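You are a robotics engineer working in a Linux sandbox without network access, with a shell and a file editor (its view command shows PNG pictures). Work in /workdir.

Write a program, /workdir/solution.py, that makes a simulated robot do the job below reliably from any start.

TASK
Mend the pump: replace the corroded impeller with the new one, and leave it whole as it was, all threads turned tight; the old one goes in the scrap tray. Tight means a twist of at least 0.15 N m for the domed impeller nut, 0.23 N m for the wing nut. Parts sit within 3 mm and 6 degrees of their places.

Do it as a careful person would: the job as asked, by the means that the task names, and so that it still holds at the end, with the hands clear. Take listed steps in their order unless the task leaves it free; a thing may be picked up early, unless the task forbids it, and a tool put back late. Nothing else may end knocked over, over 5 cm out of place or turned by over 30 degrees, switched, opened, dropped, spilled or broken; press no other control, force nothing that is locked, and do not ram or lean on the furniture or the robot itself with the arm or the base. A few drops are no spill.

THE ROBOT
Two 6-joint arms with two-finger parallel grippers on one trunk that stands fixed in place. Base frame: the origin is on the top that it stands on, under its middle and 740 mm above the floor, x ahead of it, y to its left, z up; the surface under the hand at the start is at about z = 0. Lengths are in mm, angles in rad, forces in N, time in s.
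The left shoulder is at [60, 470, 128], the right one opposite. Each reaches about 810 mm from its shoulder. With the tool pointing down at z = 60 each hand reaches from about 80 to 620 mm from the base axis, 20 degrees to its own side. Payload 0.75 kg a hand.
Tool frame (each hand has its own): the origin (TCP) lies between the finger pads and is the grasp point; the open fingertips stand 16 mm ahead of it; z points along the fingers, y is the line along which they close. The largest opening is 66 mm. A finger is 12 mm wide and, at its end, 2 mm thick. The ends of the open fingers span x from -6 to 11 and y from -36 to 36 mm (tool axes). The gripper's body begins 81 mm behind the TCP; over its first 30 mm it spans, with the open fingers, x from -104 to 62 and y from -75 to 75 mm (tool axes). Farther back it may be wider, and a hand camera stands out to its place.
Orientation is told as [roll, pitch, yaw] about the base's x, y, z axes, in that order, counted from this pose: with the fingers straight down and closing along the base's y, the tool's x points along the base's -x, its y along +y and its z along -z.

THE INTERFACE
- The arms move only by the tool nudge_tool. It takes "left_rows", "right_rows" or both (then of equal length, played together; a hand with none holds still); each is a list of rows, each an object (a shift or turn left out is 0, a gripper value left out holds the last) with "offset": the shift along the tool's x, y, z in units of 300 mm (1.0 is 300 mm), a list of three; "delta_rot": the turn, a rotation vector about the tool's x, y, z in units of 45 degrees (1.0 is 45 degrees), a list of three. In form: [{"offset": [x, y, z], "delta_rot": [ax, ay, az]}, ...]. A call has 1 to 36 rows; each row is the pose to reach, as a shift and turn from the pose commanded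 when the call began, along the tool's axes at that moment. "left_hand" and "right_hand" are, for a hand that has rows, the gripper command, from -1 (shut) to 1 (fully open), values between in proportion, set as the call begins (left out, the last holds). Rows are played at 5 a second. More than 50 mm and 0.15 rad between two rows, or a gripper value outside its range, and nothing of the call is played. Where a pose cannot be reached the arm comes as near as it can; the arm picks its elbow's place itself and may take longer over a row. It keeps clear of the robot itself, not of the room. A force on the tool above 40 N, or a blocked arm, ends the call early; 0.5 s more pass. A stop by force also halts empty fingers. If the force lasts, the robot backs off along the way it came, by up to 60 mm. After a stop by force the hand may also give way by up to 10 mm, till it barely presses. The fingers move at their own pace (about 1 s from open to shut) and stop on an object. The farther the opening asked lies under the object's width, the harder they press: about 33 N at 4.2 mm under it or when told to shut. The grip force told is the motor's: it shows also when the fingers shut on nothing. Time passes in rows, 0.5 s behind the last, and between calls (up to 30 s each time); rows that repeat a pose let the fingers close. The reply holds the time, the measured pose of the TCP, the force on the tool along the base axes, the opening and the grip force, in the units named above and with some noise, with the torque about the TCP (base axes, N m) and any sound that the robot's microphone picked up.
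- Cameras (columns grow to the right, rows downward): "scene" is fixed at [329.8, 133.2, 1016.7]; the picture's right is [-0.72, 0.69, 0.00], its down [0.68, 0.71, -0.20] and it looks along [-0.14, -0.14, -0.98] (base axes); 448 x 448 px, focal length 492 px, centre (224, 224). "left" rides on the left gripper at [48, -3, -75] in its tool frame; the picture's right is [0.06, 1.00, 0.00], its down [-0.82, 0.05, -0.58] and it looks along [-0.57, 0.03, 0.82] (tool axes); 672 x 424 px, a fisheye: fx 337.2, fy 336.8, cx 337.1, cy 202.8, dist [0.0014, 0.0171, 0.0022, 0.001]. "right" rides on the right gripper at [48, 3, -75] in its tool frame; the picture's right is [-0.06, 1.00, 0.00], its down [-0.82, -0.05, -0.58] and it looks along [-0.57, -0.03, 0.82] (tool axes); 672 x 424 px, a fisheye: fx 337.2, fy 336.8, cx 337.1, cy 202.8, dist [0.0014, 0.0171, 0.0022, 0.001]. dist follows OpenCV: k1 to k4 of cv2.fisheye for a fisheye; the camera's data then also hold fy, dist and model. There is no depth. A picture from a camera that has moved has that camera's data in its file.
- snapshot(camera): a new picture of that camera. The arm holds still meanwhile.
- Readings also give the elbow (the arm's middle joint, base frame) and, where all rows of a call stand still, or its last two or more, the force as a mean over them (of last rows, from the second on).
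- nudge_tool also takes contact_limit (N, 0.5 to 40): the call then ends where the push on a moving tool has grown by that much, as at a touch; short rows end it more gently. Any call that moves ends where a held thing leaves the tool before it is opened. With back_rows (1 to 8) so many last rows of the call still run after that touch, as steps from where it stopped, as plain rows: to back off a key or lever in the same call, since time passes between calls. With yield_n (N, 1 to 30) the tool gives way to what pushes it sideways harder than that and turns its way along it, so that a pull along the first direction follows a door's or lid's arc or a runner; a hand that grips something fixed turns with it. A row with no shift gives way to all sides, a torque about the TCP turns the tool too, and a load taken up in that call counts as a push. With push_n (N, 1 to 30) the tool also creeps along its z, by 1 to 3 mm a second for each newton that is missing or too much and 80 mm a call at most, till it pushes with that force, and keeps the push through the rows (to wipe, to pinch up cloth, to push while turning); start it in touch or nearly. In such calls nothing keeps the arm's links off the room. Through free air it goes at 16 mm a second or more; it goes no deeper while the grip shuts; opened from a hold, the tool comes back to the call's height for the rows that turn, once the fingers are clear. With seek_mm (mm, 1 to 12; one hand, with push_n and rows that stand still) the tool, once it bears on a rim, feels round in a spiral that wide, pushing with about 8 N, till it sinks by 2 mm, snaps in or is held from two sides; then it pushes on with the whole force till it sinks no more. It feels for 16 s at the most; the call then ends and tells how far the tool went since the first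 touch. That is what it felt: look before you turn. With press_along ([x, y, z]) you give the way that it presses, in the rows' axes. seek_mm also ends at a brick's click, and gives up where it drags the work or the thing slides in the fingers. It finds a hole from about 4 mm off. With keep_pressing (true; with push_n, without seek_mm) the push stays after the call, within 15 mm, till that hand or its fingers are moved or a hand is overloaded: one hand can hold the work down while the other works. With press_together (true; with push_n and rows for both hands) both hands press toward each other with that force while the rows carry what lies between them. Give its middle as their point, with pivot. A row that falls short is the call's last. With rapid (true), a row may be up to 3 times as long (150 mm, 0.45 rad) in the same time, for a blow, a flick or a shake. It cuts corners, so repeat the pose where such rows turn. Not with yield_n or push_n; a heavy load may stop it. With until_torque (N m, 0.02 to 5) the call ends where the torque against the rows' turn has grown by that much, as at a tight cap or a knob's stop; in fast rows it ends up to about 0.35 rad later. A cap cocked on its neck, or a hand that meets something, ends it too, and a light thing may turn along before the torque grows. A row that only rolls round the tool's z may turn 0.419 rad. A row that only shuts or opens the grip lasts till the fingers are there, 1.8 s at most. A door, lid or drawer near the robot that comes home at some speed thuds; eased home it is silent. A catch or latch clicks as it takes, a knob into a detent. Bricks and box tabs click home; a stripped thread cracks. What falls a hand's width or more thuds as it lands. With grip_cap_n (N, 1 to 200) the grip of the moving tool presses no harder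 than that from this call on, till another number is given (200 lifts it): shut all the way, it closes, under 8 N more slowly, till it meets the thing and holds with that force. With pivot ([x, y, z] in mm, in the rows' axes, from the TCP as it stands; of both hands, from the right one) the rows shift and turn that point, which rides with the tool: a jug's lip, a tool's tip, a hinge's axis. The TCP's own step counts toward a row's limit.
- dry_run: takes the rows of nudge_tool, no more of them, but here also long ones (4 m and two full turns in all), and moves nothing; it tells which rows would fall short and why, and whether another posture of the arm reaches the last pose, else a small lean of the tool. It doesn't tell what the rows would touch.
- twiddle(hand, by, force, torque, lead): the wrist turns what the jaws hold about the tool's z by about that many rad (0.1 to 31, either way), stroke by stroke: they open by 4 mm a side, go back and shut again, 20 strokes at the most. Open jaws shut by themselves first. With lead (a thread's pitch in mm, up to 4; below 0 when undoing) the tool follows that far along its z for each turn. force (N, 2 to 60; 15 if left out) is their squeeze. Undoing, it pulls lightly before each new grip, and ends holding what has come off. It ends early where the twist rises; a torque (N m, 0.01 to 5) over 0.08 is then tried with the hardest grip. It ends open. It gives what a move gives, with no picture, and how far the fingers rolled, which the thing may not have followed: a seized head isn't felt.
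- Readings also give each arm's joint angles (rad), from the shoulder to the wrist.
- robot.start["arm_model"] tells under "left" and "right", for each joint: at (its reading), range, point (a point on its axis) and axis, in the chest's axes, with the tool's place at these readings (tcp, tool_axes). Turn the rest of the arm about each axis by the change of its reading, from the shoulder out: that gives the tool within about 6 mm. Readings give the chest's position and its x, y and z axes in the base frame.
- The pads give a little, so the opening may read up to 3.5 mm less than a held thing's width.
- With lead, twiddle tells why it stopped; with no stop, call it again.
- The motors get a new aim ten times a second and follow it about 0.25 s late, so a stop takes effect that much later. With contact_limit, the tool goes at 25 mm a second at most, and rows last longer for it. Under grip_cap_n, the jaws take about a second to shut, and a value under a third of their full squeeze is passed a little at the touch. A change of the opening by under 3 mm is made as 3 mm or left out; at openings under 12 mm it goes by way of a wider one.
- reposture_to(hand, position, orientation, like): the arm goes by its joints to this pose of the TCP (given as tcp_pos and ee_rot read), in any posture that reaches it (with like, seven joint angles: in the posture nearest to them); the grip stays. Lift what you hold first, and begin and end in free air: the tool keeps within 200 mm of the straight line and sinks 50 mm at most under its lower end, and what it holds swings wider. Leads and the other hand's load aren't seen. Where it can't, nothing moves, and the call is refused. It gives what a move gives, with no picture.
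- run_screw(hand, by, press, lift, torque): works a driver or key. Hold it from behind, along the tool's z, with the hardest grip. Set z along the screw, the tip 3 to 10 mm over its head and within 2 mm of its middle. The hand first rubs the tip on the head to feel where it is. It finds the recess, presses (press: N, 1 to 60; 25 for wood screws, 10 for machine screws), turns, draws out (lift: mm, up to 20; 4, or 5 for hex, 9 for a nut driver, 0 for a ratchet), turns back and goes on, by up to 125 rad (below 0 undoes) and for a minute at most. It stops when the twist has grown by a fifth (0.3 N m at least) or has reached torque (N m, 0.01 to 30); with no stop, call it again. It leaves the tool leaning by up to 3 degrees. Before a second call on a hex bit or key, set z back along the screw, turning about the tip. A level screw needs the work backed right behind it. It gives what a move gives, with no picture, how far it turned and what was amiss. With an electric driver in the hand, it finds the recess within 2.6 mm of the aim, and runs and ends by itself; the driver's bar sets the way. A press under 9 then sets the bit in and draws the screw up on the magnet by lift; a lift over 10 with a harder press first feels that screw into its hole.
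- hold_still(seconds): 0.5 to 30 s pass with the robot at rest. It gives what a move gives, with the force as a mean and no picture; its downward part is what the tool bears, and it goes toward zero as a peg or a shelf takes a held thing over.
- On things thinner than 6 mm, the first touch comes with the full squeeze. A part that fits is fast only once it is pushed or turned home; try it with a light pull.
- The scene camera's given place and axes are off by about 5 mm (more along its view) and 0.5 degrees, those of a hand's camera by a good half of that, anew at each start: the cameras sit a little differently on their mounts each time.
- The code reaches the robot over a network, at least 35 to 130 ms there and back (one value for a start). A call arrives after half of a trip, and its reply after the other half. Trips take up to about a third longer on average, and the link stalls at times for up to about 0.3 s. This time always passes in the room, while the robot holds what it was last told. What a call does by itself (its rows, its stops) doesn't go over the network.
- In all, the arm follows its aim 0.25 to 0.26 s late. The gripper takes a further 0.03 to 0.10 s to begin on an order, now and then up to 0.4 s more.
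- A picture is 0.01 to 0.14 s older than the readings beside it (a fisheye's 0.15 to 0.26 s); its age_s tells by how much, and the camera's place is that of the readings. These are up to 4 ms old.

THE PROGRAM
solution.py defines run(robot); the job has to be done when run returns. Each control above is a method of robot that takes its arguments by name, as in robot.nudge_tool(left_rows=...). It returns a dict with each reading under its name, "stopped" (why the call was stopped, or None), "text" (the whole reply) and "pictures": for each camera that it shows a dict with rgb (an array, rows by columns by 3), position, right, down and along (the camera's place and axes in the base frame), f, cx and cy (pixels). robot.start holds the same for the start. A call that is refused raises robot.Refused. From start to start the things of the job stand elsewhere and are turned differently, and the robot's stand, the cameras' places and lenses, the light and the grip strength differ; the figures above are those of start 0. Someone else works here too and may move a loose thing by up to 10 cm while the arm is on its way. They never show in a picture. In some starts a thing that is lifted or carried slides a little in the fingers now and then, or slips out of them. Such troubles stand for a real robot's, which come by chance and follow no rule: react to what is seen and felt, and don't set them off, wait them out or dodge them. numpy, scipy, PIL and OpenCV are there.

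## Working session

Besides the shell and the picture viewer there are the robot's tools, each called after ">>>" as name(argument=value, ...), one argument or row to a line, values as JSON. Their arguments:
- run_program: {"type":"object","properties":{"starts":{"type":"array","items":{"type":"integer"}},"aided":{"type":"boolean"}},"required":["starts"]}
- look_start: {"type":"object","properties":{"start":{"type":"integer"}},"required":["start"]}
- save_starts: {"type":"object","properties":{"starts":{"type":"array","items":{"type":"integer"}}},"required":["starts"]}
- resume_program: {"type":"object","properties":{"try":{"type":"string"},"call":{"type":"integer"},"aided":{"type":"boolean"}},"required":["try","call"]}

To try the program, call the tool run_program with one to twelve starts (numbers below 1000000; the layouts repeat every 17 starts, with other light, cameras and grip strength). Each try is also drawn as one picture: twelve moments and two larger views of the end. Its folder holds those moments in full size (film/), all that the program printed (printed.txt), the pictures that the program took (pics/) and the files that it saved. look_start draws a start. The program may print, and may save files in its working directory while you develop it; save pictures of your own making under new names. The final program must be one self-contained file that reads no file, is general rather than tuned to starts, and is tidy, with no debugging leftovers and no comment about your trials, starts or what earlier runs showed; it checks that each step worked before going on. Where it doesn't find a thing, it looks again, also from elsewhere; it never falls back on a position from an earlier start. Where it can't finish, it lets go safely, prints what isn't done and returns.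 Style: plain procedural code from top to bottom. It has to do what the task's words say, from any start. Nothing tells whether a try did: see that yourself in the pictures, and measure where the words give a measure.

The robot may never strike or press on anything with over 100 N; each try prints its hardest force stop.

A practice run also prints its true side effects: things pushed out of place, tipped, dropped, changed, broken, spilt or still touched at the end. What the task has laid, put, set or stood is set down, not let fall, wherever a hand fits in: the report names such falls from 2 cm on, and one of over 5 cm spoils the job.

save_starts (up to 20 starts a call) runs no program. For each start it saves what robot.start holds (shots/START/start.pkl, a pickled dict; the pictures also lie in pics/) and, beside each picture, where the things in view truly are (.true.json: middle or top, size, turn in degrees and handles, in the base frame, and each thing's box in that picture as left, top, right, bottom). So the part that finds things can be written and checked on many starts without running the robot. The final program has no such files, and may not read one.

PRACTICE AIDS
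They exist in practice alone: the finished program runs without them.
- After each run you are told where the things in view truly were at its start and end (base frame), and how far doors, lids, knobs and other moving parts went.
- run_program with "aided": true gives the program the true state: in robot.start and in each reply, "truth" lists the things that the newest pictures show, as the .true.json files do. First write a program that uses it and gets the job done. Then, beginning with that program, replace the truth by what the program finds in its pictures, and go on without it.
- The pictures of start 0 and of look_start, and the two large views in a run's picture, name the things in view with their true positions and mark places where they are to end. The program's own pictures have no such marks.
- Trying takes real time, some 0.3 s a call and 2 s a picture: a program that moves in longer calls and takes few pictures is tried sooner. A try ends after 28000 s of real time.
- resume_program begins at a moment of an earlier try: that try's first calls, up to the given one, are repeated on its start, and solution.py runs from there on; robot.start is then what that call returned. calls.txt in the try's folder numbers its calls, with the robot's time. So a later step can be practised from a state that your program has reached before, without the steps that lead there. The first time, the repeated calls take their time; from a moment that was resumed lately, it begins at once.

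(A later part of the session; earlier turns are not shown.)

View /tmp/c.png

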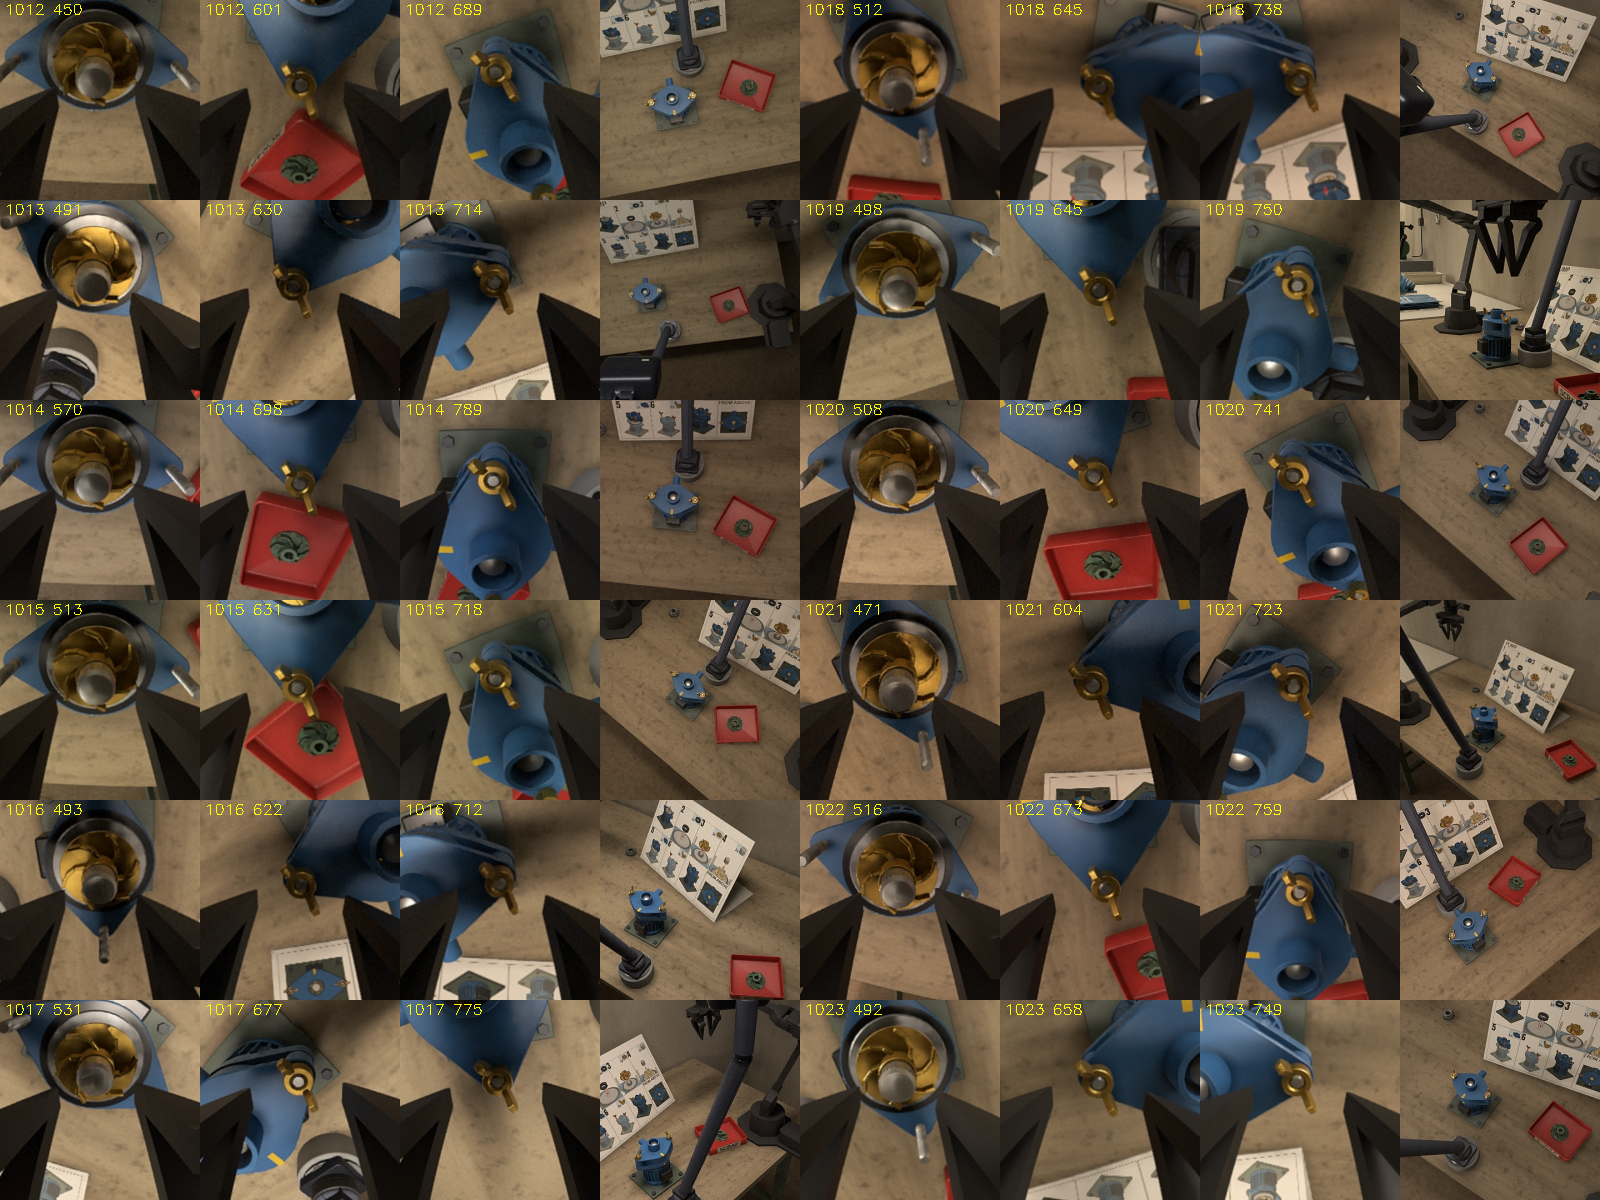

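View /workdir/runs/110_start1022/film.png

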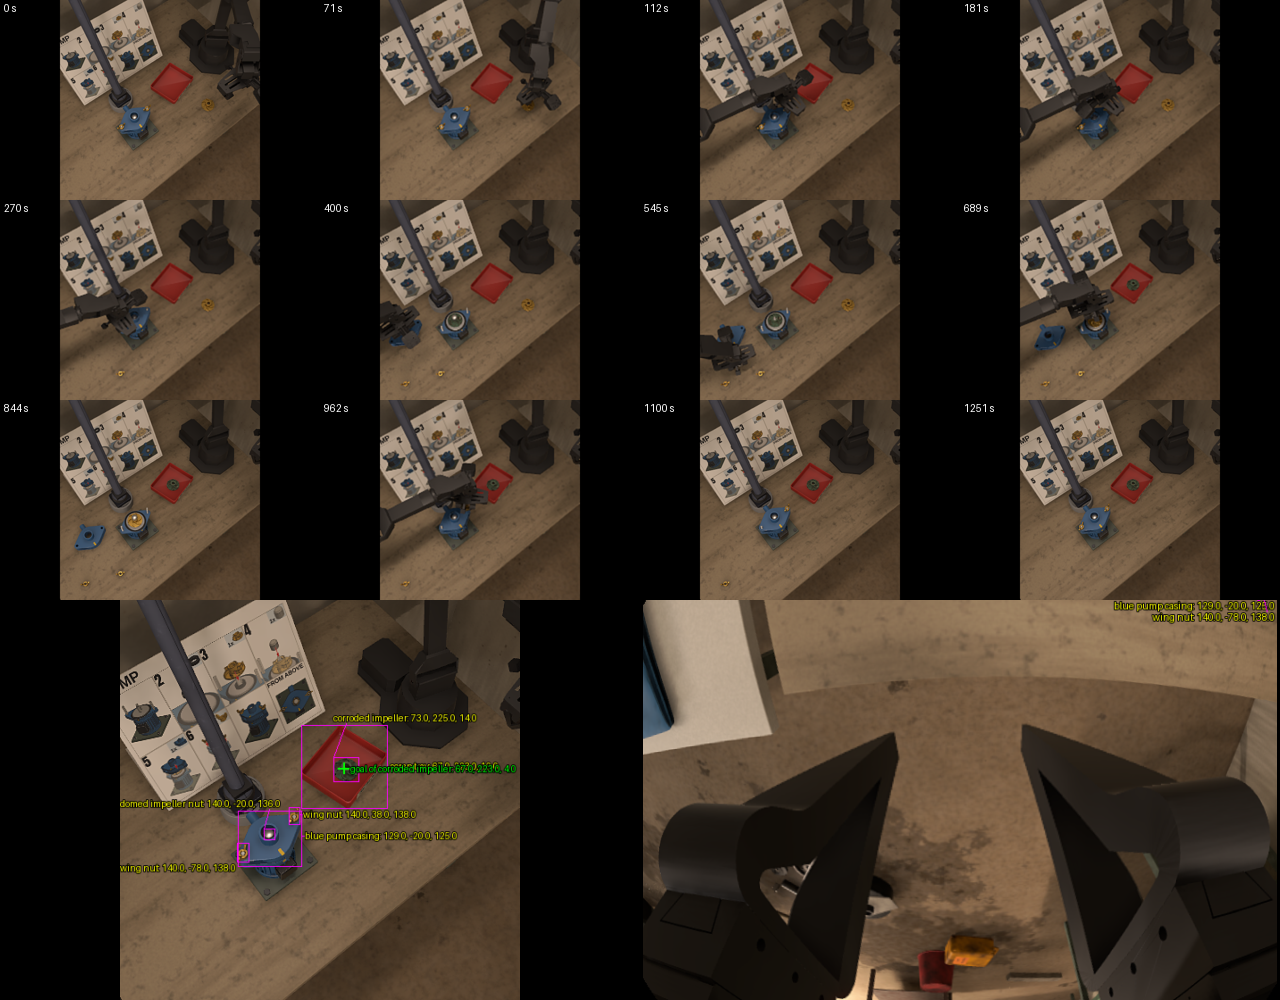

